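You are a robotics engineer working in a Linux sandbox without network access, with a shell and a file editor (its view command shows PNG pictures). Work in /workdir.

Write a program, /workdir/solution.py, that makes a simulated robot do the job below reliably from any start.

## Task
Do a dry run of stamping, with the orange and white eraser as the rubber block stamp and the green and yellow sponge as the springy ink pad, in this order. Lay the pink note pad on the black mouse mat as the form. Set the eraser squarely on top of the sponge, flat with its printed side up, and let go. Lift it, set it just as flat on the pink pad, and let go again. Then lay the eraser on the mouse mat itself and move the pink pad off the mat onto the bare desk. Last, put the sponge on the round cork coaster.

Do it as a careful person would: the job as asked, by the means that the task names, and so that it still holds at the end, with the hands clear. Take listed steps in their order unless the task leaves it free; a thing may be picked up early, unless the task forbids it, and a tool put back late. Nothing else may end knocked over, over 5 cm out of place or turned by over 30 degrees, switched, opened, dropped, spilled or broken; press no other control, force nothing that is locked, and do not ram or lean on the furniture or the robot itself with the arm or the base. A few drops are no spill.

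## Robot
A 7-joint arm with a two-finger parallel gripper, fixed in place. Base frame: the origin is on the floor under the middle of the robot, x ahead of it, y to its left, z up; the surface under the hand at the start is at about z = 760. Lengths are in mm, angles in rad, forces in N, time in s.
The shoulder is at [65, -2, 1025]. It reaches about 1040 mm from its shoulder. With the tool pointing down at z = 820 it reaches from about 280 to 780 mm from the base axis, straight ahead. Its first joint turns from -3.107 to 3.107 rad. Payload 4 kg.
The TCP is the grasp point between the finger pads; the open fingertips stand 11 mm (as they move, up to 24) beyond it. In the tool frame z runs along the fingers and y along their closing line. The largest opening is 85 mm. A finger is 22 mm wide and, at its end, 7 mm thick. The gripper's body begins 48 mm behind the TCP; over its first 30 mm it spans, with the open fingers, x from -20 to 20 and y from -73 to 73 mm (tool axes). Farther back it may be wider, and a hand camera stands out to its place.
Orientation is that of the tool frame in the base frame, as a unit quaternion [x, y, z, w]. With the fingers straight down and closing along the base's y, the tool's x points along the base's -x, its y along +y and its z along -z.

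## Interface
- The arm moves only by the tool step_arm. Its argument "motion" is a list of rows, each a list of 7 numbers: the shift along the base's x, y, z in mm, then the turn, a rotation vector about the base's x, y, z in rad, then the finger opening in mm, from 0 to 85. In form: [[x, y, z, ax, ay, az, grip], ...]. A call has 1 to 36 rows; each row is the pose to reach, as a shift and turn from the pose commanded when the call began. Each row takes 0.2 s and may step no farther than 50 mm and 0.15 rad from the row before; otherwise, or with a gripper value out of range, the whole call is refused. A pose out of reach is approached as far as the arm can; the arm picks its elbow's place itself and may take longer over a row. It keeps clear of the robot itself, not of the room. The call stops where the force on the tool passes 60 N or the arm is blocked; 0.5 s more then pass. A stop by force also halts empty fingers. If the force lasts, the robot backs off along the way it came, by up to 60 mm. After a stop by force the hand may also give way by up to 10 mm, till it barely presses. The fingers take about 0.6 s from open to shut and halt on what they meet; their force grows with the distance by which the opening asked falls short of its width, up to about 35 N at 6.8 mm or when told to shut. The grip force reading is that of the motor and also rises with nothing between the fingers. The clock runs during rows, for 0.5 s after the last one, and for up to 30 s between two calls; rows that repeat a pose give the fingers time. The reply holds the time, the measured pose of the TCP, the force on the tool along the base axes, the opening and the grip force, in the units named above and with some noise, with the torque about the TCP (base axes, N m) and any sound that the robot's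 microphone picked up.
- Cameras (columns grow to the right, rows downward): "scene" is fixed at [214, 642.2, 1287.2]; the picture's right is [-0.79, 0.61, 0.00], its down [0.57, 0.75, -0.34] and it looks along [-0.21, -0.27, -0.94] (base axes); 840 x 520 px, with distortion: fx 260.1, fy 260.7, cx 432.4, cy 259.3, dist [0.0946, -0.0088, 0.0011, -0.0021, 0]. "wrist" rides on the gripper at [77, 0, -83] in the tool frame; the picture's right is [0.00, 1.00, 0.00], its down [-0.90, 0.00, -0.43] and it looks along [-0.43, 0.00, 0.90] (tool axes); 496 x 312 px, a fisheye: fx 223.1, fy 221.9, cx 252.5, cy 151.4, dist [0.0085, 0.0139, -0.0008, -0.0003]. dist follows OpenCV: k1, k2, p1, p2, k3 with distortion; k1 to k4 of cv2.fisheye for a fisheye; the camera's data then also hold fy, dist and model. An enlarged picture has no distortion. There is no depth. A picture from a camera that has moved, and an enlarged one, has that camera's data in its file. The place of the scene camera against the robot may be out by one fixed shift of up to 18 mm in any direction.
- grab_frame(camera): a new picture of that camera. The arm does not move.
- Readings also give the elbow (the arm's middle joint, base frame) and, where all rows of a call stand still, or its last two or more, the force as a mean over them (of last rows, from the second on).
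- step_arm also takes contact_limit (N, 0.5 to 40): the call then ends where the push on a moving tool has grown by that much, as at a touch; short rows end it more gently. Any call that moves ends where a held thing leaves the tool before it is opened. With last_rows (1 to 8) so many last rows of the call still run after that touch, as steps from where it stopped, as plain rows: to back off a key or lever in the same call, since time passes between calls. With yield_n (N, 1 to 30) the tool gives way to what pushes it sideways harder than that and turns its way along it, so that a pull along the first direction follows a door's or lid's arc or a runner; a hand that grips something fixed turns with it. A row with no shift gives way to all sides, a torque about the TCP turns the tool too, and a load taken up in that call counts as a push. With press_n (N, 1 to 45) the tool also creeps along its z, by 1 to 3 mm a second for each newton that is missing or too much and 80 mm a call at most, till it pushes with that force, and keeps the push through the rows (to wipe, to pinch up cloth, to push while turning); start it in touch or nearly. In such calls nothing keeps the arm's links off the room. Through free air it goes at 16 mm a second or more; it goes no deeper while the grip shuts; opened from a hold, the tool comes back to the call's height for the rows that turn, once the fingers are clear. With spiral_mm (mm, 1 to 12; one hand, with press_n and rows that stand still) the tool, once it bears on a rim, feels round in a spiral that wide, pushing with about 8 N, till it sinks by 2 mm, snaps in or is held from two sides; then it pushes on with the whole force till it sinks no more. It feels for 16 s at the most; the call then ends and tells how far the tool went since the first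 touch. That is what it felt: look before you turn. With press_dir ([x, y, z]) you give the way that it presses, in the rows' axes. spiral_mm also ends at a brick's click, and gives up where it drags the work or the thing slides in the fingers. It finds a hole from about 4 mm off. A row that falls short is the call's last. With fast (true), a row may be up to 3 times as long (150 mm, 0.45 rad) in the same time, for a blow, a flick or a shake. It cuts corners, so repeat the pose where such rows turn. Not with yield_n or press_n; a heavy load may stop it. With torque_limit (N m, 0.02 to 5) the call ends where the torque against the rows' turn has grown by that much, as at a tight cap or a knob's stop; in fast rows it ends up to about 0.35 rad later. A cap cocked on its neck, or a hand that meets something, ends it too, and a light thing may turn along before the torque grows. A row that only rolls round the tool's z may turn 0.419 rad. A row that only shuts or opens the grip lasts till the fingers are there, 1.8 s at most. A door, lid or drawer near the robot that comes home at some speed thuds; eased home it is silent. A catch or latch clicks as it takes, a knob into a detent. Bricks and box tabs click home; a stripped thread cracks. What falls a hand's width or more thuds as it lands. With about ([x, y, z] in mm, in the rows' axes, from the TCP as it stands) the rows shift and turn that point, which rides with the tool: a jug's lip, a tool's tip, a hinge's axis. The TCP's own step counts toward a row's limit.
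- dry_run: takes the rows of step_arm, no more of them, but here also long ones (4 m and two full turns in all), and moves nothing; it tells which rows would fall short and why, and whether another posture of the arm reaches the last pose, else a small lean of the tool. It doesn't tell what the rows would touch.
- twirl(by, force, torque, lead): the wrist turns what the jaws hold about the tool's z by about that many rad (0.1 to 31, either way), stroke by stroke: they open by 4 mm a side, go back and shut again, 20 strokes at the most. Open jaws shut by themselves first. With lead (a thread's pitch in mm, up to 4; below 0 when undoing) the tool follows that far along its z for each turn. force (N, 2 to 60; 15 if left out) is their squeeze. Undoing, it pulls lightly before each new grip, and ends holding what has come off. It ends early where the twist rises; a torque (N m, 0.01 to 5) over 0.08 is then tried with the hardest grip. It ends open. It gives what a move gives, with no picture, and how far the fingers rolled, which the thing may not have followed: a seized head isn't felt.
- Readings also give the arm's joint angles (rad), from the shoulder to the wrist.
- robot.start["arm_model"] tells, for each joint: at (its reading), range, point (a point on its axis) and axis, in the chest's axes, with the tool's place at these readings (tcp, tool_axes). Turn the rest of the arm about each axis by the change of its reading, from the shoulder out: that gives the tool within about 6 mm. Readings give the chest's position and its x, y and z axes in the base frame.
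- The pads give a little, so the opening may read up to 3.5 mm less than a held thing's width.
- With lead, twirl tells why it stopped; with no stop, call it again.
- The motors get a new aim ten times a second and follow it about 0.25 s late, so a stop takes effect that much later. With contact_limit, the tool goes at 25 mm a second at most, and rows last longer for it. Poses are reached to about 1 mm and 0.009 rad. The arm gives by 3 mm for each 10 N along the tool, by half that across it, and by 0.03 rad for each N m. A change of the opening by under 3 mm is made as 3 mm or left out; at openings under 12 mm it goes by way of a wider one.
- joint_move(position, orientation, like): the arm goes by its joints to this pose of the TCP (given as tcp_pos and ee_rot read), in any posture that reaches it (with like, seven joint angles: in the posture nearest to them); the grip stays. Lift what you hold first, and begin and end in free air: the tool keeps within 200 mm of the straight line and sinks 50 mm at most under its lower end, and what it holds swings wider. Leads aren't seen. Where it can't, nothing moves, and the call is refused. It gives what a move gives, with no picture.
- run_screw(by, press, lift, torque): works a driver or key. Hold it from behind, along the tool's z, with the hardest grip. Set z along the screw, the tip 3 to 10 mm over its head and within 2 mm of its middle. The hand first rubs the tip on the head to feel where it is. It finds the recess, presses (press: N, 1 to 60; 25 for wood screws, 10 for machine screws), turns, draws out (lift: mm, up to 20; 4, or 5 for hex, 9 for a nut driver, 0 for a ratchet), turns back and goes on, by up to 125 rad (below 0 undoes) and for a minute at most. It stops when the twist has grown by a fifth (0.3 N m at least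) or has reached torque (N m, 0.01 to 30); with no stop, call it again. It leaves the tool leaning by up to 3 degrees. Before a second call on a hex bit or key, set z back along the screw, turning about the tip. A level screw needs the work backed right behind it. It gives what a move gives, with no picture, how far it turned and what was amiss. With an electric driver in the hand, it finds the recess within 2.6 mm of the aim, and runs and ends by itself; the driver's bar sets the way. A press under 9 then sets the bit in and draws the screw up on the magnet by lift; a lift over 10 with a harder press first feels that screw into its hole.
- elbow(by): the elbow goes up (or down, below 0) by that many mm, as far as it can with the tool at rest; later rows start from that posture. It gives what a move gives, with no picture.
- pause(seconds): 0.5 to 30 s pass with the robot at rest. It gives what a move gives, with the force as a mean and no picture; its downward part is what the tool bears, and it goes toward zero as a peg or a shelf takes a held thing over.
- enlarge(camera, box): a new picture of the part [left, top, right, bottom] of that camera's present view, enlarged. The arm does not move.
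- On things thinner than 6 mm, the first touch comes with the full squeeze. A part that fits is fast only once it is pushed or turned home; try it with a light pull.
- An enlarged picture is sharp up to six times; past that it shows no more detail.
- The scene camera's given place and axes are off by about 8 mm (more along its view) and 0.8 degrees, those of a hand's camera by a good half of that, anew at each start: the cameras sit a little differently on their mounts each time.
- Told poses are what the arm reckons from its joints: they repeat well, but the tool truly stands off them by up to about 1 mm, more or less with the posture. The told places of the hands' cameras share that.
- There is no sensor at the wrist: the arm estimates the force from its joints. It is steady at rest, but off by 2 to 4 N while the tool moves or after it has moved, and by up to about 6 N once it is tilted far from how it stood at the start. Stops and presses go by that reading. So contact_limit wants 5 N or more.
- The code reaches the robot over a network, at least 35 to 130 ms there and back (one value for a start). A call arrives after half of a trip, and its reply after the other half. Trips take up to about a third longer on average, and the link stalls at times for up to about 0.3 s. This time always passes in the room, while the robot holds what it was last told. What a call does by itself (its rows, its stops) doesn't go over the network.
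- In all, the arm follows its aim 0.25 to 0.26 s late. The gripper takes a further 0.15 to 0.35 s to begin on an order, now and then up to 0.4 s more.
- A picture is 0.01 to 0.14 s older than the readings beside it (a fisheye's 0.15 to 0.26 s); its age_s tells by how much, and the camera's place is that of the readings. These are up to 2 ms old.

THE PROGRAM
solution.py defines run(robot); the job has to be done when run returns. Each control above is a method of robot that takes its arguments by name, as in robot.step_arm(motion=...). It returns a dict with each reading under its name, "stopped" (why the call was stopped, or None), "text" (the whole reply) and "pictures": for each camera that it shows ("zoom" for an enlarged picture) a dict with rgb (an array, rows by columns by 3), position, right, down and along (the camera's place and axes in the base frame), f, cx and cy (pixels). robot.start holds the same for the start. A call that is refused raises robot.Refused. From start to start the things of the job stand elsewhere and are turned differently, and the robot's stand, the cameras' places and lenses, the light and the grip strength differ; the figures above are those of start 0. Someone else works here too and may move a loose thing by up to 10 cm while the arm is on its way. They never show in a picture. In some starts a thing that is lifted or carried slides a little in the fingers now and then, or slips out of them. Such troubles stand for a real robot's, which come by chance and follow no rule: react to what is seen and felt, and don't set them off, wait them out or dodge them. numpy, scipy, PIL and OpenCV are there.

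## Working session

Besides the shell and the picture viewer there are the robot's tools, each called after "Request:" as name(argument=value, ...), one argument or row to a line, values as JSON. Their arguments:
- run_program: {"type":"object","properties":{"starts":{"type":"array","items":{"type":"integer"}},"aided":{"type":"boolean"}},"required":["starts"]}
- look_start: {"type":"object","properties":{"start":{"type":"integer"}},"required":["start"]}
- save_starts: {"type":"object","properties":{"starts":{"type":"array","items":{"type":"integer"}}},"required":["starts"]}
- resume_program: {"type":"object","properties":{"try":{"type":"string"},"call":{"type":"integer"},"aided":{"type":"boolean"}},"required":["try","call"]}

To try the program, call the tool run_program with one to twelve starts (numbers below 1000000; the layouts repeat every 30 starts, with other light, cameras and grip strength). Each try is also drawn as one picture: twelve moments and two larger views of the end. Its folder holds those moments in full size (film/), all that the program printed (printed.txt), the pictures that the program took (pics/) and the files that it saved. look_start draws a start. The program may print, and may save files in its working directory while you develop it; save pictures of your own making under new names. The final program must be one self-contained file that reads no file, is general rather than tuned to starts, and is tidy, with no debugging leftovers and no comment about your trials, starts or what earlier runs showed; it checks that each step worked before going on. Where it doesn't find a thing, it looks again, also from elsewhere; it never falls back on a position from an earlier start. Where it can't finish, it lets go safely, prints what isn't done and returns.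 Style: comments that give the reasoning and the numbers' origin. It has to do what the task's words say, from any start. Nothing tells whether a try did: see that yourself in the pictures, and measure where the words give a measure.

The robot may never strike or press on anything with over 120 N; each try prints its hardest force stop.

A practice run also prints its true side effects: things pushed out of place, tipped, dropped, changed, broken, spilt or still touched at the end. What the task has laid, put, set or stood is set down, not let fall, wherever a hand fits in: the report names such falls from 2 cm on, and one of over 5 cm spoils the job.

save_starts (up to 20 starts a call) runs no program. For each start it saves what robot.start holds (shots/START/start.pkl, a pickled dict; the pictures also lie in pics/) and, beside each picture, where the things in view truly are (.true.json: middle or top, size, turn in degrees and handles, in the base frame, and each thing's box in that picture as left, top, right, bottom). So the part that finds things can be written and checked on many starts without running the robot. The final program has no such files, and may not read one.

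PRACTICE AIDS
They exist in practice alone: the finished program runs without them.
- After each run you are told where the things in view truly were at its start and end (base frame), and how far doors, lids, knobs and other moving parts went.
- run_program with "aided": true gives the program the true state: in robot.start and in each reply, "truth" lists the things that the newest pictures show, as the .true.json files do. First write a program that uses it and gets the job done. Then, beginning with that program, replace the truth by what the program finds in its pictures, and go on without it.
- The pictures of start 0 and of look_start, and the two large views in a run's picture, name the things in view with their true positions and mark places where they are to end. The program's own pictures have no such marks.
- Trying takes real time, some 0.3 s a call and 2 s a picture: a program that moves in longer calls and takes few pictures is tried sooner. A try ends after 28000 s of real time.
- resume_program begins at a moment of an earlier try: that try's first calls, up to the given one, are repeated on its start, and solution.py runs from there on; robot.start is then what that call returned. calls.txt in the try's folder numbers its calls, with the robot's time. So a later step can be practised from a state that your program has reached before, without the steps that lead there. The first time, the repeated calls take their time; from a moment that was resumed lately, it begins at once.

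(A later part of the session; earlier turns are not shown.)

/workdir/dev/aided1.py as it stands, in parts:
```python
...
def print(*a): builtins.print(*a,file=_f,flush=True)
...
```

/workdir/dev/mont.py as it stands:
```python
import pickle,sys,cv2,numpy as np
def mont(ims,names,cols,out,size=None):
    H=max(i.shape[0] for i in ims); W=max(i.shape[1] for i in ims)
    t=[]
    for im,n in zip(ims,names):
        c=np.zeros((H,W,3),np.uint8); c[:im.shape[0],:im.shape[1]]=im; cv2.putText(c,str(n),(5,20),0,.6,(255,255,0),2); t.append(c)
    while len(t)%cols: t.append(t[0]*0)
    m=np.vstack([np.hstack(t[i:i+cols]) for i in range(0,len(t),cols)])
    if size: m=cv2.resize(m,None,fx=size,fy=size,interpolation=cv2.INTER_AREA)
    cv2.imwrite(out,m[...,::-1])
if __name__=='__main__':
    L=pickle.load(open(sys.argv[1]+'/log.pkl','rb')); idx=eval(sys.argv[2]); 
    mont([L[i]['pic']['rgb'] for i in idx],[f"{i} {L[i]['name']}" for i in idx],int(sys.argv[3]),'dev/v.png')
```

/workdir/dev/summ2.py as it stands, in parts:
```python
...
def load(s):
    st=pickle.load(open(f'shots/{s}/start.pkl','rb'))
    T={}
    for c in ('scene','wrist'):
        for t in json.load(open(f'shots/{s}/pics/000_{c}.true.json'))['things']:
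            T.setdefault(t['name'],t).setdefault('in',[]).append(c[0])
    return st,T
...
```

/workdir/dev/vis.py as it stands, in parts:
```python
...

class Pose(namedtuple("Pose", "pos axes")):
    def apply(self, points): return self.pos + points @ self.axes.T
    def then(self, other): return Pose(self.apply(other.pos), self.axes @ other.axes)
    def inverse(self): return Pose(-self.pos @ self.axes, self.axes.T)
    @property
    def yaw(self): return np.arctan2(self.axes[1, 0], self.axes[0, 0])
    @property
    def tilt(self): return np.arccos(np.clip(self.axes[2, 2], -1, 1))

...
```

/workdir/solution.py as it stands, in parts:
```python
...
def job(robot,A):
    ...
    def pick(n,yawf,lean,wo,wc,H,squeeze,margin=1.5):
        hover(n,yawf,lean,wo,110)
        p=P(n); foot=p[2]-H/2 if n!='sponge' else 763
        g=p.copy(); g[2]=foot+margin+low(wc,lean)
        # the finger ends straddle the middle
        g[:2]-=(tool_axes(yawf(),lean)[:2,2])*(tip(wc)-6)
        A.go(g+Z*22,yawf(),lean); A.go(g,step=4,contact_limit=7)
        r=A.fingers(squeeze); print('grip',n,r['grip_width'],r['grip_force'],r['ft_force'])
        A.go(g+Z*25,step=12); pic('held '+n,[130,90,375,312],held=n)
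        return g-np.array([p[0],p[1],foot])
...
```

```bash
cd /workdir; python3 dev/summ2.py 2>&1 | head -70; python3 - <<'E'
import pickle
L=pickle.load(open('runs/005_start2/log.pkl','rb'))
print([ (i,l['name']) for i,l in enumerate(L)])
print(L[0]['read'])
for t in L[0]['truth']:
    if ' key' not in t['name']: print(t)
E
```

```text
0 -45.0 base [ -49. -750.] | pad   -99  -255 y   0 r 497 | er  -186  -268 y  89 r 501 | co  -553   -66 y -79 r 849 | sp   201   -59 y   0 r 734 | mat   142  -128 y  -1 r 650
1 -45.0 base [ -49. -700.] | pad  -183  -268 y  83 r 452 | er  -289  -272 y  28 r 490 | co  -515    40 y -53 r 874 | sp   200   -60 y   0 r 687 | mat   143  -129 y  -1 r 603
2 -45.0 base [-100. -800.] | pad  -100  -255 y   0 r 545 | er  -320  -284 y -10 r 561 | co  -553  -107 y  74 r 827 | sp   200   -60 y   0 r 798 | mat   142  -128 y  -1 r 714
3 -45.0 base [-100. -750.] | pad  -100  -255 y   0 r 495 | er  -300  -270 y -30 r 520 | co  -557  -147 y  -3 r 757 | sp   200   -60 y   0 r 752 | mat   143  -129 y  -1 r 667
4 -45.0 base [   1. -750.] | pad  -100  -255 y   0 r 505 | er  -219  -260 y   0 r 537 | co  -549   -66 y  13 r 877 | sp   200   -60 y   0 r 718 | mat   143  -129 y  -1 r 638
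5 -45.0 base [-199. -700.] | pad  -100  -255 y   0 r 456 | er  -228  -272 y  67 r 429 | co  -553   -41 y  89 r 748 | sp   200   -60 y   0 r 754 | mat   143  -129 y  -1 r 666
6 -45.0 base [ -50. -800.] | pad  -100  -255 y   0 r 547 | er  -457  -279 y  -8 r 661 | co  -535  -180 y   0 r 787 | sp   200   -60 y   0 r 781 | mat   142  -128 y  -1 r 699
7 -45.0 base [   1. -750.] | pad  -100  -255 y   0 r 505 | er  -433  -258 y -85 r 656 | co  -550  -115 y -71 r 841 | sp   200   -60 y   0 r 718 | mat   143  -129 y  -1 r 638
8 -45.0 base [-100. -750.] | pad  -100  -255 y   0 r 495 | er  -337  -262 y -87 r 543 | co  -549  -122 y  -8 r 773 | sp   200   -60 y   0 r 752 | mat   143  -129 y  -1 r 667
9 -45.0 base [-100. -700.] | pad  -121  -268 y  -5 r 433 | er  -240  -268 y   5 r 454 | co  -535  -180 y   0 r 678 | sp   199   -59 y   0 r 707 | mat   141  -129 y  -1 r 620
10 -45.0 base [-100. -800.] | pad  -100  -255 y   0 r 545 | er  -317  -269 y -12 r 574 | co  -541   -62 y -86 r 860 | sp   200   -60 y   0 r 798 | mat   142  -128 y  -1 r 714
11 -45.0 base [ -49. -750.] | pad  -124  -269 y   3 r 487 | er  -281  -258 y  -9 r 543 | co  -552  -110 y  23 r 814 | sp   201   -59 y   0 r 734 | mat   142  -128 y  -1 r 650
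12 -45.0 base [ -49. -700.] | pad  -100  -255 y   0 r 448 | er  -386  -263 y -28 r 552 | co  -535  -180 y   0 r 711 | sp   200   -60 y   0 r 687 | mat   143  -129 y  -1 r 603
13 -45.0 base [-100. -750.] | pad  -100  -255 y   0 r 495 | er  -310  -272 y  23 r 522 | co  -534    26 y  10 r 890 | sp   200   -60 y   0 r 752 | mat   143  -129 y  -1 r 667
14 -45.0 base [ -49. -700.] | pad  -100  -255 y   0 r 448 | er  -188  -284 y  13 r 438 | co  -553  -214 y -26 r 700 | sp   200   -60 y   0 r 687 | mat   143  -129 y  -1 r 603
15 -45.0 base [-100. -750.] | pad  -100  -255 y   0 r 495 | er  -306  -262 y -72 r 530 | co  -535  -180 y   0 r 717 | sp   200   -60 y   0 r 752 | mat   143  -129 y  -1 r 667
16 -45.0 base [ -49. -750.] | pad   -99  -255 y   0 r 497 | er  -243  -272 y  24 r 515 | co  -535  -180 y   0 r 748 | sp   201   -59 y   0 r 734 | mat   142  -128 y  -1 r 650
17 -45.0 base [-100. -750.] | pad  -100  -255 y   0 r 495 | er  -326  -267 y -56 r 534 | co  -539   -81 y   0 r 801 | sp   200   -60 y   0 r 752 | mat   143  -129 y  -1 r 667
18 -45.0 base [-100. -800.] | pad  -135  -272 y -89 r 529 | er  -274  -252 y  34 r 575 | co  -552  -200 y   7 r 751 | sp   200   -60 y   0 r 798 | mat   142  -128 y  -1 r 714
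19 -45.0 base [-100. -750.] | pad  -100  -255 y   0 r 495 | er  -244  -244 y -13 r 526 | co  -564  -238 y -89 r 692 | sp   200   -60 y   0 r 752 | mat   143  -129 y  -1 r 667
20 -45.0 base [-100. -750.] | pad  -100  -255 y   0 r 495 | er  -327  -250 y   2 r 549 | co  -552    22 y -87 r 895 | sp   200   -60 y   0 r 752 | mat   143  -129 y  -1 r 667
21 -45.0 base [ -49. -700.] | pad  -100  -255 y   0 r 448 | er  -219  -260 y   0 r 471 | co  -553  -191 y  86 r 716 | sp   200   -60 y   0 r 687 | mat   143  -129 y  -1 r 603
22 -90.0 base [ -50. -700.] | pad  -100  -255 y   0 r 448 | er  -361  -272 y -56 r 529 | co  -560  -222 y  -6 r 699 | sp   200   -60 y   0 r 687 | mat   143  -129 y  -1 r 603
23 -45.0 base [   1. -800.] | pad  -100  -255 y   0 r 554 | er  -236  -264 y  89 r 585 | co  -557  -133 y  89 r 869 | sp   201   -59 y   0 r 767 | mat   143  -129 y  -1 r 686
24 -45.0 base [-100. -700.] | pad  -100  -255 y   0 r 445 | er  -274  -277 y  69 r 457 | co  -535  -180 y   0 r 678 | sp   199   -59 y   0 r 707 | mat   141  -129 y  -1 r 620
25 -45.0 base [ -50. -800.] | pad  -100  -255 y   0 r 547 | er  -207  -272 y  55 r 550 | co  -554  -216 y  -3 r 771 | sp   200   -60 y   0 r 781 | mat   142  -128 y  -1 r 699
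26 -45.0 base [-100. -700.] | pad  -100  -255 y   0 r 445 | er  -192  -264 y  12 r 445 | co  -552   -36 y   2 r 803 | sp   200   -60 y   0 r 707 | mat   142  -128 y  -1 r 621
27 -45.0 base [ -49. -800.] | pad  -100  -255 y   0 r 547 | er  -186  -258 y -69 r 559 | co  -556   -90 y  84 r 873 | sp   200   -60 y   0 r 781 | mat   143  -129 y  -1 r 699
28 -45.0 base [ -49. -750.] | pad   -99  -255 y   0 r 497 | er  -387  -272 y -49 r 585 | co  -551  -226 y  21 r 725 | sp   201   -59 y   0 r 734 | mat   142  -128 y  -1 r 650
29 -45.0 base [   1. -800.] | pad  -100  -255 y   0 r 554 | er  -272  -276 y   6 r 590 | co  -561  -127 y  89 r 876 | sp   201   -59 y   0 r 767 | mat   143  -129 y  -1 r 686
0 sticky notes [ -99. -255.] 765.0 [76.0, 76.0, 10.0]
0 mouse mat [ 142. -128.] 761.0 [320.0, 274.0, 3.0]
0 eraser [-186. -268.] 766.0 [62.0, 22.0, 12.0]
0 sponge [201. -59.] 779.0 None
0 coaster [-553.  -66.] 763.0 [100.0, 100.0, 6.0]
2 computer mouse [  69. -165.] 783.0 [67.0, 127.0, 41.0]
2 right mouse button [  81. -132.] 789.0 None
2 left mouse button [  51. -134.] 789.0 None
4 scroll wheel [  66. -133.] 786.0 None
9 intake fan [ 509. -134.] 865.0 None
9 computer glass door [330.  -1.] 996.0 None
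9 processor fan [445.  57.] 1070.0 None
9 dust filter tray [419.  -4.] 775.0 None
9 desktop computer [464.   4.] 982.0 [270.0, 462.0, 445.0]
11 headset [ 470. -111.] 1258.0 [168.0, 213.0, 107.0]
14 monitor power button [83. 65.] 945.0 None
[(0, 'over'), (1, 'overL'), (2, 'overR'), (3, 'matz'), (4, 'cal0'), (5, 'cal1'), (6, 'cal2'), (7, 'cal3'), (8, 'hover sticky notes'), (9, 'held sticky notes'), (10, 'over sticky notes'), (11, 'after sticky notes'), (12, 'hover eraser'), (13, 'held eraser'), (14, 'over eraser'), (15, 'after eraser'), (16, 'hover eraser'), (17, 'held eraser'), (18, 'over eraser'), (19, 'after eraser'), (20, 'hover eraser'), (21, 'held eraser'), (22, 'over eraser'), (23, 'after eraser'), (24, 'hover sticky notes'), (25, 'held sticky notes'), (26, 'over sticky notes'), (27, 'after sticky notes'), (28, 'coz'), (29, 'hover sponge'), (30, 'held sponge'), (31, 'over sponge'), (32, 'after sponge'), (33, 'end')]
{'stopped': None, 'text': "clock: 7.8\ntcp_pos: [419.9, 422.5, 979.9]\nee_rot: [0.901, 0.373, 0.206, -0.087]\nft_force: [-0.4, -1.0, -1.0]\nwrist_torque: [0.09, -0.07, -0.1]\ngrip_width: 85.1\ngrip_force: 0.0\njoint angles: [0.782, 0.37, -0.143, 1.735, 0.18, 0.599, -0.246]\nelbow: [171.1, 102.9, 1416.9]\njoints allow a turn about the tool's z of: [3.84, -4.014]\nchest position: [0.0, -0.1, 1024.8]\nchest axes: [[1.0, 0.0, 0.0], [0.0, 1.0, 0.0], [0.0, 0.0, 1.0]]", 'clock': 7.8, 'tcp_pos': [419.9, 422.5, 979.9], 'ee_rot': [0.901, 0.373, 0.206, -0.087], 'ft_force': [-0.4, -1.0, -1.0], 'wrist_torque': [0.09, -0.07, -0.1], 'grip_width': 85.1, 'grip_force': 0.0, 'joint angles': [0.782, 0.37, -0.143, 1.735, 0.18, 0.599, -0.246], 'elbow': [171.1, 102.9, 1416.9], "joints allow a turn about the tool's z of": [3.84, -4.014], 'chest position': [0.0, -0.1, 1024.8], 'chest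 axes': [[1.0, 0.0, 0.0], [0.0, 1.0, 0.0], [0.0, 0.0, 1.0]]}
{'name': 'sticky notes', 'centre': [385.0, 386.0, 765.0], 'size': [76.0, 76.0, 10.0], 'yaw': -45.0, 'tilt': 0, 'foot_top_z': [760.0, 770.0]}
{'name': 'mouse mat', 'centre': [646.0, 304.0, 761.0], 'size': [320.0, 274.0, 3.0], 'yaw': -46.0, 'tilt': 0, 'foot_top_z': [760.0, 763.0]}
{'name': 'eraser', 'centre': [209.0, 521.0, 766.0], 'size': [62.0, 22.0, 12.0], 'yaw': -55.0, 'tilt': 0, 'foot_top_z': [760.0, 772.0]}
{'name': 'sponge', 'centre': [735.0, 311.0, 779.0], 'corners': [[788.0, 301.0, 766.0], [725.0, 364.0, 766.0], [682.0, 322.0, 792.0], [746.0, 259.0, 792.0]], 'top_z': 795.0}
{'name': 'plywood desk', 'top': [636.0, 495.0, 760.0], 'size': [1160.0, 560.0], 'yaw': -45.0}
{'name': 'coaster', 'centre': [169.0, 810.0, 763.0], 'size': [100.0, 100.0, 6.0], 'yaw': -151.0, 'tilt': 0, 'foot_top_z': [760.0, 766.0]}
```

```bash
cd /workdir; python3 dev/mont.py runs/005_start2 "[0,1,2,3,4,8]" 3
```

```text
(no output)
```

View /workdir/dev/v.png

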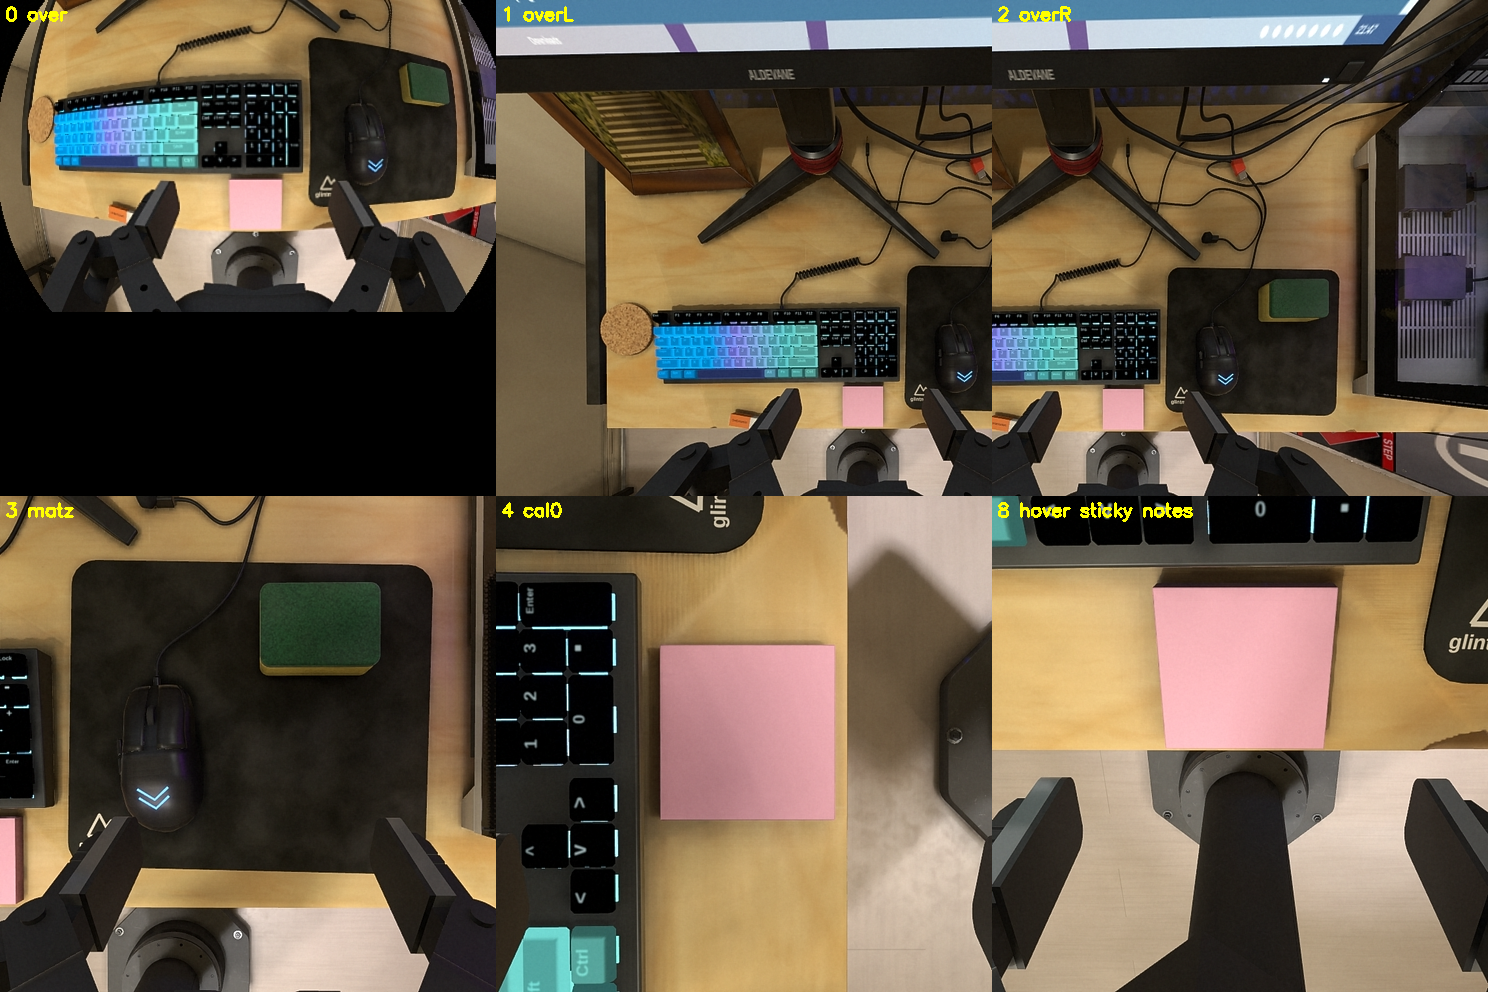

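```bash
cd /workdir; python3 - <<'E'
import sys; sys.path.insert(0,'dev')
from summ2 import *
for s in range(30):
    st,T=load(s)
    d=T['plywood desk']; a=np.radians(d['yaw']); R=np.array([[np.cos(a),np.sin(a)],[-np.sin(a),np.cos(a)]]); o=np.array(d['top'][:2])
    p=np.array(st['tcp_pos']); pad=np.array(T['sticky notes']['centre'])
    az=lambda q: np.degrees(np.arctan2(q[1],q[0]-60)).round()
    print(s,(R@(p[:2]-o)).round(),p[2],'r',np.hypot(p[0]-60,p[1]).round(),'az',az(p),'pad az',az(pad),np.hypot(pad[0]-60,pad[1]).round(),'q7',st['joint angles'][6],st['chest position'])
print(st['arm_model']); print(st.keys())
E
sed -n 1,40p runs/006_start1/out.txt; ls runs/006_start1; cat runs/006_start1/printed.txt | head
```

```text
0 [-255. -272.] 974.8 r 501.0 az 75.0 pad az 56.0 462.0 q7 1.81 [-0.2, 0.0, 1024.9]
1 [-333. -338.] 1016.6 r 457.0 az 91.0 pad az 69.0 428.0 q7 1.553 [-0.1, -0.0, 1024.9]
2 [ 138. -396.] 997.1 r 411.0 az 17.0 pad az 50.0 505.0 q7 2.522 [0.0, -0.1, 1024.8]
3 [-262. -319.] 1000.8 r 439.0 az 73.0 pad az 50.0 455.0 q7 1.852 [-0.1, -0.1, 1025.0]
4 [ 136. -345.] 986.9 r 375.0 az 31.0 pad az 63.0 475.0 q7 2.424 [0.0, -0.0, 1024.9]
5 [ -93. -167.] 1048.6 r 494.0 az 38.0 pad az 37.0 406.0 q7 2.433 [0.1, 0.0, 1024.9]
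6 [-200. -365.] 1022.7 r 437.0 az 71.0 pad az 55.0 511.0 q7 1.888 [0.0, -0.0, 1024.9]
7 [  72. -296.] 1076.5 r 412.0 az 41.0 pad az 63.0 475.0 q7 2.382 [-0.0, -0.1, 1024.8]
8 [ -14. -214.] 1047.9 r 496.0 az 40.0 pad az 50.0 455.0 q7 2.443 [-0.0, -0.1, 1025.0]
9 [ 291. -323.] 1013.6 r 483.0 az -1.0 pad az 54.0 395.0 q7 2.761 [-0.2, -0.0, 1024.8]
10 [-275. -344.] 1025.0 r 467.0 az 73.0 pad az 50.0 505.0 q7 1.85 [-0.0, 0.0, 1024.8]
11 [ 291. -326.] 1001.7 r 484.0 az 7.0 pad az 60.0 454.0 q7 2.606 [0.2, -0.2, 1024.8]
12 [ -12. -242.] 1042.3 r 416.0 az 46.0 pad az 58.0 413.0 q7 2.346 [-0.1, 0.3, 1024.8]
13 [ 246. -331.] 1011.6 r 483.0 az 6.0 pad az 50.0 455.0 q7 2.634 [0.0, 0.1, 1024.7]
14 [  74. -171.] 1045.5 r 494.0 az 36.0 pad az 58.0 413.0 q7 2.456 [0.2, -0.1, 1024.7]
15 [ 144. -361.] 1068.8 r 401.0 az 15.0 pad az 50.0 455.0 q7 2.494 [-0.1, -0.1, 1024.8]
16 [-384. -434.] 1050.9 r 466.0 az 99.0 pad az 56.0 462.0 q7 1.379 [-0.1, -0.3, 1024.7]
17 [ 134. -397.] 1080.8 r 365.0 az 13.0 pad az 50.0 455.0 q7 2.477 [-0.1, -0.2, 1024.6]
18 [ 129. -307.] 991.6 r 487.0 az 22.0 pad az 54.0 491.0 q7 2.456 [-0.0, -0.2, 1025.0]
19 [-128. -291.] 983.1 r 422.0 az 55.0 pad az 50.0 455.0 q7 2.187 [0.1, 0.0, 1024.8]
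20 [ 141. -334.] 1014.1 r 423.0 az 17.0 pad az 50.0 455.0 q7 2.499 [-0.1, 0.0, 1024.8]
21 [-179. -228.] 977.5 r 463.0 az 67.0 pad az 58.0 413.0 q7 1.981 [0.0, 0.0, 1024.7]
22 [-244. -284.] 1019.5 r 406.0 az 29.0 pad az 7.0 388.0 q7 2.424 [0.1, -0.1, 1024.9]
23 [-279. -435.] 1060.6 r 456.0 az 90.0 pad az 61.0 522.0 q7 1.578 [0.1, 0.0, 1024.9]
24 [-371. -306.] 999.3 r 471.0 az 87.0 pad az 51.0 405.0 q7 1.627 [-0.1, -0.0, 1024.8]
25 [-388. -456.] 987.2 r 485.0 az 97.0 pad az 55.0 511.0 q7 1.45 [0.1, 0.0, 1024.8]
26 [ -83. -276.] 1004.8 r 383.0 az 49.0 pad az 51.0 405.0 q7 2.265 [0.1, -0.0, 1025.0]
27 [ 106. -333.] 971.2 r 440.0 az 30.0 pad az 55.0 511.0 q7 2.403 [0.1, 0.0, 1024.9]
28 [-121. -295.] 1014.2 r 427.0 az 61.0 pad az 56.0 462.0 q7 2.087 [-0.1, -0.2, 1024.8]
29 [-333. -483.] 1025.5 r 466.0 az 99.0 pad az 61.0 522.0 q7 1.389 [-0.1, -0.1, 1024.7]
{'at': [1.66312, 0.39497, -0.08814, 1.43047, 0.03299, 1.3158, 1.38858], 'range': [[-3.05433, 3.05433], [-2.19911, 2.19911], [-3.05433, 3.05433], [0.03491, 2.53073], [-3.05433, 3.05433], [-2.04204, 2.04204], [-3.05433, 3.05433]], 'point': [[60.0, 0.0, -128.4], [65.4, 0.5, 0.0], [64.2, 81.7, 194.2], [50.5, 161.2, 388.6], [7.6, 358.5, 336.6], [-11.2, 459.3, 310.1], [-11.8, 459.6, 142.6]], 'axis': [[0.0, 0.0, 1.0], [-0.9957, -0.0923, 0.0], [0.0355, -0.3831, -0.923], [-0.9844, -0.1729, 0.0339], [0.1758, -0.952, 0.2505], [-0.9835, -0.1811, 0.002], [0.0023, -0.0015, 1.0]], 'slides': [False, False, False, False, False, False, False], 'tcp': [-12.1, 459.8, 0.6], 'tool_axes': [[-1.0, 0.0001, 0.0023], [0.0001, 1.0, 0.0015], [-0.0023, 0.0015, -1.0]]}
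dict_keys(['stopped', 'text', 'clock', 'tcp_pos', 'ee_rot', 'ft_force', 'wrist_torque', 'grip_width', 'grip_force', 'joint angles', 'elbow', 'chest position', 'chest axes', 'pictures', 'arm_model'])
grip sticky notes 76.0 18.4 [-1.2, -2.5, -1.8]
   held sticky notes in hand [-0.2  1.1  9.8] yaw 38.0 tilt 0 w 76.0 18.4
   short sticky notes in hand [-0.8  0.5 10.3] yaw 44.0 tilt 0 w 76.0 18.5
   over sticky notes in hand [-0.3  0.   9.5] yaw 45.0 tilt 0 w 76.0 19.1
set sticky notes dz -0.4 [0.3, -2.4, 1.5]
  moved sticky notes [ 185. -215.  821.] -> [ 186. -216.  768.] 45.0 0 seen at after sticky notes
  lies [ 186. -216.  768.] 45.0 0 err [ 0.2 -1.2]
grip eraser 22.0 24.5 [2.4, -0.6, -1.7]
   held eraser in hand [-1.7  0.6 22.8] yaw 162.0 tilt 1 w 22.0 24.2
   short eraser in hand [-4.  1. 27.] yaw 135.0 tilt 3 w 22.0 24.4
   over eraser in hand [-3.6  2.3 27.1] yaw 135.0 tilt 3 w 22.0 24.0
set eraser dz 2.3 [-2.4, -1.0, 4.8]
  moved eraser [201. -62. 826.] -> [194. -62. 801.] 134.0 0 seen at after eraser
  moved sponge [200. -60. 779.] -> [204. -57. 779.] None None seen at after eraser
  lies [194. -62. 801.] 134.0 0 err [-5.  3.]
grip eraser 22.0 24.1 [1.8, 0.2, -1.8]
   held eraser in hand [-1.9  0.8 23.4] yaw 134.0 tilt 0 w 22.0 23.9
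   short eraser in hand [-2.2  1.1 23.4] yaw 135.0 tilt 0 w 22.0 24.0
   over eraser in hand [-2.6  1.  23. ] yaw 135.0 tilt 0 w 22.0 24.6
set eraser dz 0.0 [1.2, -3.1, 3.8]
  moved eraser [ 186. -217.  822.] -> [ 186. -217.  779.] 135.0 0 seen at after eraser
  lies [ 186. -217.  779.] 135.0 0 err [-1. -1.]
grip eraser 22.0 24.1 [0.8, 0.2, -0.5]
   held eraser in hand [-2.5  0.5 23.8] yaw 134.0 tilt 0 w 22.0 24.6
   short eraser in hand [-4.2  0.4 27.3] yaw 135.0 tilt 2 w 22.0 24.2
   over eraser in hand [-4.4  0.9 27. ] yaw 135.0 tilt 2 w 22.0 23.9
set eraser dz 3.8 [1.8, -2.3, 0.9]
  moved eraser [ 199. -139.  796.] -> [ 202. -139.  769.] 135.0 0 seen at after eraser
  lies [ 202. -139.  769.] 135.0 0 err [ 0.2 -2. ]
grip sticky notes 76.0 21.2 [-0.5, -1.2, -0.5]
   held sticky notes in hand [ 0.5  0.5 10.2] yaw 45.0 tilt 0 w 76.0 18.4
stopped: stopped in row 2: the held thing left the tool; the commanded pose is now the measured one  -3.665]
chest position: [-0.1, -0.0, 1024.9]
chest axes: [[1.0, 0.0, 0.0], [0.0, 1.0, 0.0], [0.0, 0.0, 1.0]]
stopped in row 2: the held thing left the tool; the commanded pose is now the measured one
   short sticky notes in hand [116.  298.4  72.7] yaw 43.0 tilt 0 w 68.8 0.0
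   over sticky notes in hand [ 40.3 298.7  62.6] yaw 43.0 tilt 0 w 68.8 0.1
LOST sticky notes
calls.txt
film
film.png
log.pkl
out.txt
pics
printed.txt
solution.py
```

```bash
cd /workdir; cat > dev/main.py <<'E'
"""A dry run of stamping: pad to mat, eraser to sponge, pad and mat, pad to desk, sponge to coaster.

Everything is found through the hand camera, which is first calibrated on the note pad. The pictures
are gathered in a height map of the desk, and grips, places and routes are chosen on that map. Each
step is looked at afterwards and done again if it did not come off.

Lengths are in mm and angles in rad, in the robot's base frame unless a comment says otherwise.
"""
from collections import namedtuple

import cv2
import numpy as np
from scipy import ndimage, sparse
from scipy.optimize import least_squares
from scipy.spatial.transform import Rotation


class Mishap(Exception):
    """Something went wrong that another attempt may put right."""


# ------------------------------------------------------------------------------------- geometry

UP = np.array([0.0, 0.0, 1.0])
QUARTER = np.pi / 2


def wrap(angle, period=2 * np.pi):
    return (angle + period / 2) % period - period / 2


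def spin(yaw):
    return Rotation.from_rotvec(yaw * UP).as_matrix()


def grid(*axes):
    return np.stack(np.meshgrid(*axes, indexing="ij"), -1).astype(float)


def disc(diameter):
    return cv2.getStructuringElement(cv2.MORPH_ELLIPSE, (int(diameter) | 1,) * 2)


def morph(mask, operation, diameter):
    return cv2.morphologyEx(mask.astype(np.uint8), operation, disc(diameter)) > 0


class Pose(namedtuple("Pose", "pos axes")):
    """A place, and axes as the columns of a matrix."""

    def apply(self, points):
        return self.pos + points @ self.axes.T

    def local(self, points):
        return (points - self.pos) @ self.axes

    def then(self, other):
        return Pose(self.apply(other.pos), self.axes @ other.axes)

    def inverse(self):
        return Pose(self.local(np.zeros(3)), self.axes.T)

    def shifted(self, by):
        return Pose(self.pos + by, self.axes)

    def distance(self, other):
        return np.linalg.norm((self.pos - other.pos)[:2])

    @property
    def yaw(self):
        return np.arctan2(self.axes[1, 0], self.axes[0, 0])


# --------------------------------------------------------------------------------------- seeing

# Parts of the hand camera's 496 x 312 picture to enlarge: all of it (65 degrees to each side), what
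# lies ahead of the fingers (47 degrees) and what lies round the tool's axis (39 degrees).
WIDE, AHEAD, CLOSE = [0, 0, 496, 312], [70, 0, 435, 190], [100, 5, 405, 310]


class View:
    """An enlarged, hence undistorted, picture of the hand camera."""

    def __init__(self, picture, mount):
        self.rgb = picture["rgb"].astype(np.float32)
        self.f, self.centre = picture["f"], np.array([picture["cx"], picture["cy"]])
        self.told = Pose(np.array(picture["position"]),
                         np.column_stack([picture[axis] for axis in ("right", "down", "along")]))
        self.correct(mount)
        self.r, self.g, self.b = cv2.split(cv2.GaussianBlur(self.rgb, (0, 0), 1.0) + 2)
        # Log ratios of the colours change little with shadow and exposure.
        self.red, self.blue = np.log(self.r / self.g), np.log(self.b / self.g)
        # The desk top is the brightest yellowish thing about, so it gives the scale of brightness.
        self.yellowish = (self.red > 0.05) & (self.red < 0.45) & (self.blue < -0.3) & (self.blue > -0.75)
        self.light = self.g / np.percentile(self.g[self.yellowish] if self.yellowish.any() else self.g, 95)

    def correct(self, mount):
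        """Allow for how the camera truly sits: a shift and a rotation vector in its own axes."""
        self.camera = self.told.then(Pose(mount[:3], Rotation.from_rotvec(mount[3:]).as_matrix()))

    def project(self, points):
        ahead = self.camera.local(points)
        return ahead[..., :2] / np.maximum(ahead[..., 2:], 1.0) * self.f + self.centre

    def rays(self, pixels):
        return np.column_stack([(pixels - self.centre) / self.f, np.ones(len(pixels))]) @ self.camera.axes.T

    def onto(self, pixels, z):
        """The points at height z that these pixels show."""
        rays = self.rays(pixels)
        return self.camera.pos + rays * (z - self.camera.pos[2]) / np.minimum(rays[:, 2:], -1e-3)

    def sample(self, image, points):
        """The image's values at a 2-d array of points; 0 outside the picture."""
        at = self.project(points).astype(np.float32)
        return cv2.remap(image.astype(np.float32), at[..., 0], at[..., 1], cv2.INTER_LINEAR)

    def grain(self, point):
        """The size of a pixel at that point."""
        return np.linalg.norm(point - self.camera.pos) / self.f


# Colours as (red, blue) log ratios: desk and cork (0.25, -0.5), floor (0.1, -0.1), pad (0.3, 0.05),
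# sleeve (0.6, -1), sponge (-0.35, -0.3). The mat has a fifth of the desk's brightness.
def wooden(view):
    return view.yellowish & (view.light > 0.35)


def black(view):
    return view.light < 0.35


def orange(view):
    return (view.red > 0.45) & (view.red < 1.1) & (view.blue < -0.45) & (view.g > 14)


def green(view):
    return (view.red < -0.13) & (view.red > -0.9) & (view.blue < -0.13)


def pink(view):
    # Glare washes the paper out; differences of the colours survive that better than their ratios.
    red, blue = view.r - view.g, view.b - view.g
    return ((red + blue > np.minimum(26, 0.28 * view.g)) & (blue > -0.25 * red) & (blue < 0.9 * red)
            & (view.red < 0.65) & (view.g > 35))


class Thing:
    """A flat thing. Its pose is the middle of its underside, with x along its length.

    It is known by the coloured part of its top: `face` is the size of that, `shift` its place along
    x and `corner` the radius of its corners. `squeeze` is how far below its width the fingers are
    asked to shut, and `lean` the lean of the tool that suits it best.
    """

    def __init__(self, name, size, colour, face=None, shift=0.0, corner=0.0, squeeze=7.0, lean=0.0):
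        self.name, self.size, self.colour = name, np.array(size, float), colour
        self.squeeze, self.lean, self.height = squeeze, lean, size[2]
        self.face = np.array(face or size[:2], float)
        self.middle = np.array([shift, 0, self.height])
        self.sole = grid(*(np.linspace(-side / 2, side / 2, 7) for side in size[:2]), [0]).reshape(-1, 3)
        # Sixteen points on the straight part of each edge of the face, and their outward normals.
        self.normals = np.repeat([[1.0, 0, 0], [-1, 0, 0], [0, 1, 0], [0, -1, 0]], 16, axis=0)
        half = np.r_[self.face / 2, 0]
        along = np.cross(UP, self.normals) * np.tile(np.linspace(-1, 1, 16), 4)[:, None]
        self.rim = self.middle + self.normals * half + along * (half - corner - 2)


# The sizes are those measured on the things. The fingers reach their full force 7 mm under a rigid
# thing's width; the sponge holds with about 7 N when squashed by a third. The things that go to or
# come from the far end of the mat want a leaning tool, which reaches farther than an upright one.
PAD = Thing("note pad", (76, 76, 10), pink)
ERASER = Thing("eraser", (62, 22, 12), orange, face=(38, 22.4), shift=-11, lean=0.445)
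SPONGE = Thing("sponge", (96, 66, 32), green, face=(94.6, 65), corner=7, squeeze=22, lean=0.61)
MAT = Thing("mouse mat", (320, 274, 3), black, corner=20)
COASTER = Thing("coaster", (100, 100, 6), wooden)
DESK = Thing("bare desk", (0, 0, 0), wooden)

# `fit` is the share of the rim at which an edge was seen; `edges` are those pixels, for all the rim.
Sighting = namedtuple("Sighting", "pose fit edges seen")


def find_edges(view, thing, pose, colour, reach):
    """Across each rim point, the innermost strong edge within `reach` that has the colour inside.

    An edge farther out would be the foot of a side or a shadow.
    """
    pixel = view.grain(pose.pos)
    steps = np.arange(-reach - 4 * pixel, reach + 4 * pixel, pixel / 3)
    lines = pose.apply(thing.rim[:, None] + steps[:, None] * thing.normals[:, None])
    slope = ndimage.gaussian_filter1d(view.sample(view.rgb, lines), 2.5, axis=1, order=1, mode="nearest")
    slope = np.linalg.norm(slope, axis=2)
    inside = np.roll(view.sample(colour, lines), 9, axis=1) > 0.5       # three pixels farther in
    peaks = (inside & (slope >= np.roll(slope, 1, 1)) & (slope > np.roll(slope, -1, 1))
             & (np.abs(steps) < reach + pixel) & (slope > 0.6))
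    strength = np.where(peaks, slope, 0)
    first = (strength > 0.5 * strength.max(1, keepdims=True)).argmax(1)
    return view.project(lines[np.arange(len(first)), first]), peaks.any(1)


def misfit(view, thing, pose, edges):
    """How far outside the rim each edge pixel lies, in the plane of the face."""
    eye, rays = pose.local(view.camera.pos), view.rays(edges) @ pose.axes
    hits = eye + rays * (thing.height - eye[2]) / rays[:, 2:]
    return ((hits - thing.rim) * thing.normals).sum(1)


def track(view, thing, guess, height_doubt=2.0):
    """Fit the level face to the picture's edges, from a guess that is a few mm off at most."""
    doubt, colour = np.array([20, 20, height_doubt, 0.3]), thing.colour(view)

    def posed(x):
        return Pose(guess.pos + x[:3] * doubt[:3], spin(guess.yaw + x[3] * doubt[3]))

    def residuals(x):
        off = misfit(view, thing, posed(x), edges)[seen]
        return np.r_[off / np.sqrt(1 + 4 * np.abs(off) / reach), 0.4 * x]      # stray edges count less

    x = np.zeros(4)
    for reach in (1.5 + 0.06 * thing.face[1], 0.8 + 0.03 * thing.face[1], 1.2):
        edges, seen = find_edges(view, thing, posed(x), colour, reach)
        x = least_squares(residuals, x, method="lm").x
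    pose = posed(x)
    seen &= np.abs(misfit(view, thing, pose, edges)) < 0.4 + view.grain(pose.pos)
    # The colour has to fill the face and to end at its rim; a patch of lit keys does neither.
    inner, outer = view.sample(colour, pose.apply(np.array([
        thing.middle + 0.6 * (thing.rim - thing.middle), thing.rim + (4 + thing.height / 2) * thing.normals])))
    return Sighting(pose, seen.mean() * (inner.mean() > 0.5 > outer.mean()), edges, seen)


def guesses(view, thing, level):
    """Poses to fit from, for each patch of the thing's colour, if it lay at height `level`."""
    patches = morph(thing.colour(view), cv2.MORPH_OPEN, 3).astype(np.uint8)
    for outline in cv2.findContours(patches, cv2.RETR_EXTERNAL, cv2.CHAIN_APPROX_SIMPLE)[0]:
        if cv2.contourArea(outline) < 25:
            continue
        points = view.onto(outline[:, 0].astype(float), level + thing.height)
        middle, sides, degrees = cv2.minAreaRect(points[:, :2].astype(np.float32))
        yaw = np.radians(degrees) + QUARTER * (sides[1] > sides[0])
        missing = thing.face - sorted(sides, reverse=True)
        if (np.abs(missing) > 0.55 * thing.face).any():
            continue
        patch = Pose(np.r_[middle, level + thing.height], spin(yaw))
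        if thing is ERASER:
            # Its x points to the white end, which is much bluer than anything that it may lie on.
            beyond = grid([1, -1], np.linspace(23, 36, 9), [0, 0])[:, :, 0]
            beyond[..., 0], beyond[..., 1] = beyond[..., 0] * beyond[..., 1], 0
            white = view.sample(view.b * (view.red < 0.22) * (view.blue > -0.3), patch.apply(beyond)).mean(1)
            patch = Pose(patch.pos, spin(yaw + np.pi * white.argmax()))
        # A patch of the wrong size is partly hidden or takes in a side: one of its corners is true.
        for x, y, _ in grid(*([-m / 2, m / 2] if abs(m) > 5 else [0] for m in missing), [0]).reshape(-1, 3):
            yield Pose(patch.apply(np.array([x, y, 0]) - thing.middle), patch.axes)


def best_sighting(view, thing, poses, height_doubt=2.0):
    """The best fit from these poses, or None if not even two sides' worth of edge is there."""
    sightings = [track(view, thing, pose, height_doubt) for pose in poses]
    return max((s for s in sightings if s.fit > 0.45), key=lambda s: s.fit, default=None)


def shows_print(view, pose):
    """Whether the eraser's sleeve has its white lettering on top."""
    top = grid(np.arange(-15, 15, 0.4), np.arange(-8, 8, 0.4), [0])[:, :, 0] + ERASER.middle
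    colours = view.sample(view.rgb, pose.apply(top)) + 2
    paleness = colours[..., 2] / colours[..., 0]
    return (paleness > np.percentile(paleness, 25) + 0.15).mean() > 0.02


def solve_mount(views, sightings, level=None):
    """Find how the camera sits on the hand from views of the note pad, and the desk's height with it.

    Returns the mount, the pad's pose and the rms misfit. The mount is off by some 5 mm and 0.01 rad.
    """
    doubt = np.array([5, 5, 5, 0.01, 0.01, 0.01])
    first = sightings[0].pose

    def residuals(x):
        parts = [x[:6], [0 if level is None else 10 * (x[8] - level)]]
        for view, sighting in zip(views, sightings):
            view.correct(x[:6] * doubt)
            alike = wrap(x[9] - sighting.pose.yaw, QUARTER)         # the pad is square
            pose = Pose(x[6:9], spin(sighting.pose.yaw + alike))
            parts.append(misfit(view, PAD, pose, sighting.edges)[sighting.seen] / 2)
        return np.concatenate(parts)

    fit = least_squares(residuals, np.r_[np.zeros(6), first.pos, first.yaw], x_scale="jac")
    return fit.x[:6] * doubt, Pose(fit.x[6:9], spin(fit.x[9])), 2 * np.sqrt(np.mean(fit.fun[7:] ** 2))


def front_edge(view, pad):
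    """A frame on the desk's front edge, with y inward: the longest border of wood this side of the pad."""
    wood = morph(wooden(view), cv2.MORPH_OPEN, 3)
    border = np.argwhere(wood & ~morph(wood, cv2.MORPH_ERODE, 3))[:, ::-1].astype(float)
    points = view.onto(border, pad.pos[2]) - pad.pos
    points = points[np.linalg.norm(points, axis=1) < 500]
    inward = [spin(azimuth(pad.pos) + turn)[:, 0] for turn in np.arange(-1.1, 1.1, 0.008)]
    depths = np.arange(-300, 0, 3.0)
    votes = np.array([np.histogram(points @ normal, depths)[0] for normal in inward])
    which, row = np.unravel_index(votes.argmax(), votes.shape)
    line = points[np.abs(points @ inward[which] - depths[row] - 1.5) < 4]
    if len(line) < 100:
        raise Mishap("the desk's front edge is not to be seen")
    along = np.linalg.svd(line - line.mean(0), full_matrices=False)[2][0]
    along *= np.sign(np.cross(UP, along) @ inward[which])
    foot = line.mean(0) - along * (line.mean(0) @ along)
    return Pose(pad.pos + foot, spin(np.arctan2(along[1], along[0])))


# ------------------------------------------------------------------------------------- the desk

class Desk:
    """A map of the desk top, and where the things of the job were last seen."""

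    CELL = 2.0
    CORNER = np.array([-800.0, -100.0])     # of the map, in the frame of the front edge
    # What is not seen to be bare is taken to be as high as what stands there: the keyboard (32) on
    # the desk, the mouse (44) on the mat, the computer beyond the mat. Narrow marks are cables.
    ON_DESK, ON_MAT, BEYOND_MAT, CABLE = 33.0, 45.0, 450.0, 7.0

    def __init__(self, frame):
        self.frame, self.level = frame, frame.pos[2]
        self.local = grid(np.arange(self.CORNER[0], 800, self.CELL),
                          np.arange(self.CORNER[1], 500, self.CELL), [0])[:, :, 0]
        self.points, self.depth = frame.apply(self.local), self.local[..., 1]
        self.bare_wood, self.bare_mat = np.zeros((2,) + self.depth.shape, bool)
        self.poses = {}

    def cells(self, points):
        index = np.rint((self.frame.local(points)[..., :2] - self.CORNER) / self.CELL).astype(int)
        return tuple(np.moveaxis(np.clip(index, 0, np.array(self.depth.shape) - 1), -1, 0))

    def cover(self, thing, margin=0.0, pose=None):
        """The cells under a thing."""
        offset = np.abs((pose or self.poses[thing]).local(self.points)[..., :2])
        if thing is COASTER:
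            return np.linalg.norm(offset, axis=-1) <= thing.size[0] / 2 + margin
        return (offset <= thing.size[:2] / 2 + margin).all(-1)

    def hidden(self, view, things):
        """The cells that these things or the fingers keep the camera from seeing."""
        mask = np.zeros(self.depth.shape, np.uint8)
        for thing, pose in things.items():
            corners = pose.apply(np.vstack([thing.sole, thing.sole + thing.height * UP]))
            shade = self.cells(view.onto(view.project(corners), self.level + MAT.height))
            cv2.fillConvexPoly(mask, cv2.convexHull(np.column_stack(shade[::-1]).astype(np.int32)), 1)
        return morph(mask, cv2.MORPH_DILATE, 10 / self.CELL)

    def beyond_mat(self):
        """How far each cell lies past the end of the mat that is away from the keyboard's side."""
        middle = self.frame.local(self.poses[MAT].pos)[0]
        return np.sign(middle) * (self.local[..., 0] - middle) - MAT.size[0] / 2

    def heights(self, without=()):
        """The height of each cell over the desk top; 0 also in front of the desk."""
        mat = self.cover(MAT)
        unknown = ~np.where(mat, self.bare_mat, self.bare_wood) & (self.depth > 0)
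        heights = np.where(mat, MAT.height, 0.0)
        heights[morph(unknown, cv2.MORPH_OPEN, 5 / self.CELL)] = self.CABLE
        solid = np.select([mat, self.beyond_mat() > 0], [self.ON_MAT, self.BEYOND_MAT], self.ON_DESK)
        heights = np.where(morph(unknown, cv2.MORPH_OPEN, 22 / self.CELL), solid, heights)
        for thing, pose in self.poses.items():
            if thing is not MAT and thing not in without:
                heights = np.maximum(heights, self.cover(thing) * (pose.pos[2] + thing.height - self.level))
        return heights.astype(np.float32)

    def note(self, thing, pose):
        """A thing that lies low has nothing else under it."""
        self.poses[thing] = pose
        if pose.pos[2] < self.level + MAT.height + 1:
            under = self.cover(thing, 3)
            self.bare_wood |= under
            self.bare_mat |= under

    def see_wood(self, view):
        """A cell is bare once any picture has shown wood there; others may have had it hidden."""
        near = np.linalg.norm(self.points - view.camera.pos, axis=-1) < 2.2 * view.f     # pixels under 2.2 mm
        self.bare_wood |= near & (view.sample(wooden(view), self.points) > 0.5)

    def see_things(self, view, held=None):
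        """Note which of the three loose things the picture shows, and return them."""
        seen = []
        for thing in (SPONGE, PAD, ERASER):     # the eraser last: it may lie on the others
            if thing is held:
                continue
            heights = self.heights(without=(thing, held, ERASER))
            ground = self.cover(MAT) * MAT.height
            poses = []
            # A guess holds good if it lies at the height of what the map has under it. Where the map
            # is not sure that it is bare, the thing may as well lie on the desk or the mat itself.
            for level in (0, MAT.height + PAD.height, self.ON_DESK):
                for pose in guesses(view, thing, self.level + level):
                    under = self.cells(pose.apply(thing.sole * 0.6))
                    floors = [np.median(heights[under]), np.median(ground[under])]
                    poses += [pose.shifted((floor - level) * UP) for floor in set(floors) if abs(floor - level) < 5]
            sighting = best_sighting(view, thing, poses, height_doubt=0.1)
            if sighting:
                self.note(thing, sighting.pose)
                seen.append(thing)
        return seen

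    def find_mat(self, view):
        """Roughly, as the black rectangle of its size that is best framed by wood."""
        dark, wood = (view.sample(colour(view), self.points)[::2, ::2] for colour in (black, wooden))
        offsets = grid(*[np.arange(-220, 221, 2 * self.CELL)] * 2, [0])[:, :, 0]
        best = (0.6, None)      # a mat in full view scores about 1.7
        for turn in np.arange(-0.4, 0.41, 0.05):
            outside = (np.abs(offsets @ spin(turn))[..., :2] - MAT.size[:2] / 2).max(-1)
            inside, border = (mask / mask.sum() for mask in (outside < 0, np.abs(outside - 7) < 7))
            score = (cv2.filter2D(dark - 2 * wood, -1, inside, borderType=cv2.BORDER_CONSTANT)
                     + cv2.filter2D(wood, -1, border, borderType=cv2.BORDER_CONSTANT))
            if score.max() > best[0]:
                middle = self.points[::2, ::2][np.unravel_index(score.argmax(), score.shape)]
                best = (score.max(), Pose(middle, spin(self.frame.yaw + turn)))
        return best[1]

    def see_mat(self, view):
        """Add the cells of the mat that are bare in this picture.

        The mouse is as black as the mat, but it is bluer and has an outline, where the cloth is even.
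        """
        points = self.points + MAT.height * UP
        things = {thing: pose for thing, pose in self.poses.items() if thing is not MAT}
        rows = view.project(points)[..., 1]
        # The open fingers begin 0.17 rad below the camera's axis.
        visible = self.cover(MAT) & (rows > 3) & (rows < view.centre[1] + 0.16 * view.f) & ~self.hidden(view, things)
        smooth = cv2.GaussianBlur(view.rgb, (0, 0), 2 / view.grain(self.poses[MAT].pos)) + 2
        blue = view.sample(np.log(smooth[..., 2] / smooth[..., 1]), points)
        slope = view.sample(np.hypot(*np.gradient(np.log(view.g + 6))), points) / view.grain(self.poses[MAT].pos)
        logo = view.sample((view.light > 0.4) & (np.abs(view.red) < 0.25) & (view.blue < 0.05), points) > 0.1
        judged = visible & self.cover(MAT, -6) & ~morph(logo, cv2.MORPH_DILATE, 10 / self.CELL)
        odd = judged & ((blue > np.median(blue[judged]) + 0.12) | (slope > 0.08))
        odd = ndimage.binary_fill_holes(morph(morph(odd, cv2.MORPH_OPEN, 1), cv2.MORPH_CLOSE, 16 / self.CELL))
        self.bare_mat |= visible & ~odd

    def see_coaster(self, view, covering=None):
        """Note the coaster if the picture shows it; `covering` is the pose of the sponge, if near it.

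        Cork has the desk's colour, but is several times as speckled.
        """
        brightness = np.log(view.rgb[..., 1] + 8)
        speckle = np.abs(cv2.GaussianBlur(brightness, (0, 0), 0.8) - cv2.GaussianBlur(brightness, (0, 0), 2.5))
        speckle = cv2.medianBlur(np.clip(4000 * speckle, 0, 255).astype(np.uint8), 11)
        wood = morph(morph(wooden(view), cv2.MORPH_CLOSE, 5), cv2.MORPH_ERODE, 9)     # edges look speckled too
        if not wood.any():
            return False
        cork = speckle > 2.2 * np.percentile(speckle[wood], 30) + 8
        evidence = view.sample(wood * np.where(cork, 1, -1), self.points + COASTER.height * UP)
        kernel = disc(COASTER.size[0] / self.CELL).astype(np.float32)
        if covering:
            evidence[self.hidden(view, {SPONGE: covering})] = 0
        score = cv2.filter2D(evidence, -1, kernel / kernel.sum())
        if covering:
            # A strip of cork fits many places; then the one where it was seen last is the likeliest.
            score -= 2e-5 * np.minimum(np.linalg.norm(self.points - self.poses[COASTER].pos, axis=-1), 25) ** 2
        if score.max() < (0.02 if covering else 0.45):
            return False
        self.note(COASTER, Pose(self.points[np.unravel_index(score.argmax(), score.shape)], self.frame.axes))
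        return True

    def places(self, thing, support):
        """The poses in which a thing may be set on a support."""
        if support is COASTER:
            turns, bases = np.arange(0, 2 * np.pi, np.pi / 12), [self.poses[support]]
        elif support is SPONGE:
            turns, bases = (0, np.pi), [self.poses[support]]
        else:
            turns = np.arange(4) * QUARTER if support is PAD else (0, np.pi) if thing is ERASER else np.arange(4) * QUARTER
            bases = [self.poses[support]] if support is PAD else [self.free_spot(thing, support)]
        return [base.then(Pose(support.height * UP, spin(turn))) for base in bases for turn in turns]

    def free_spot(self, thing, support):
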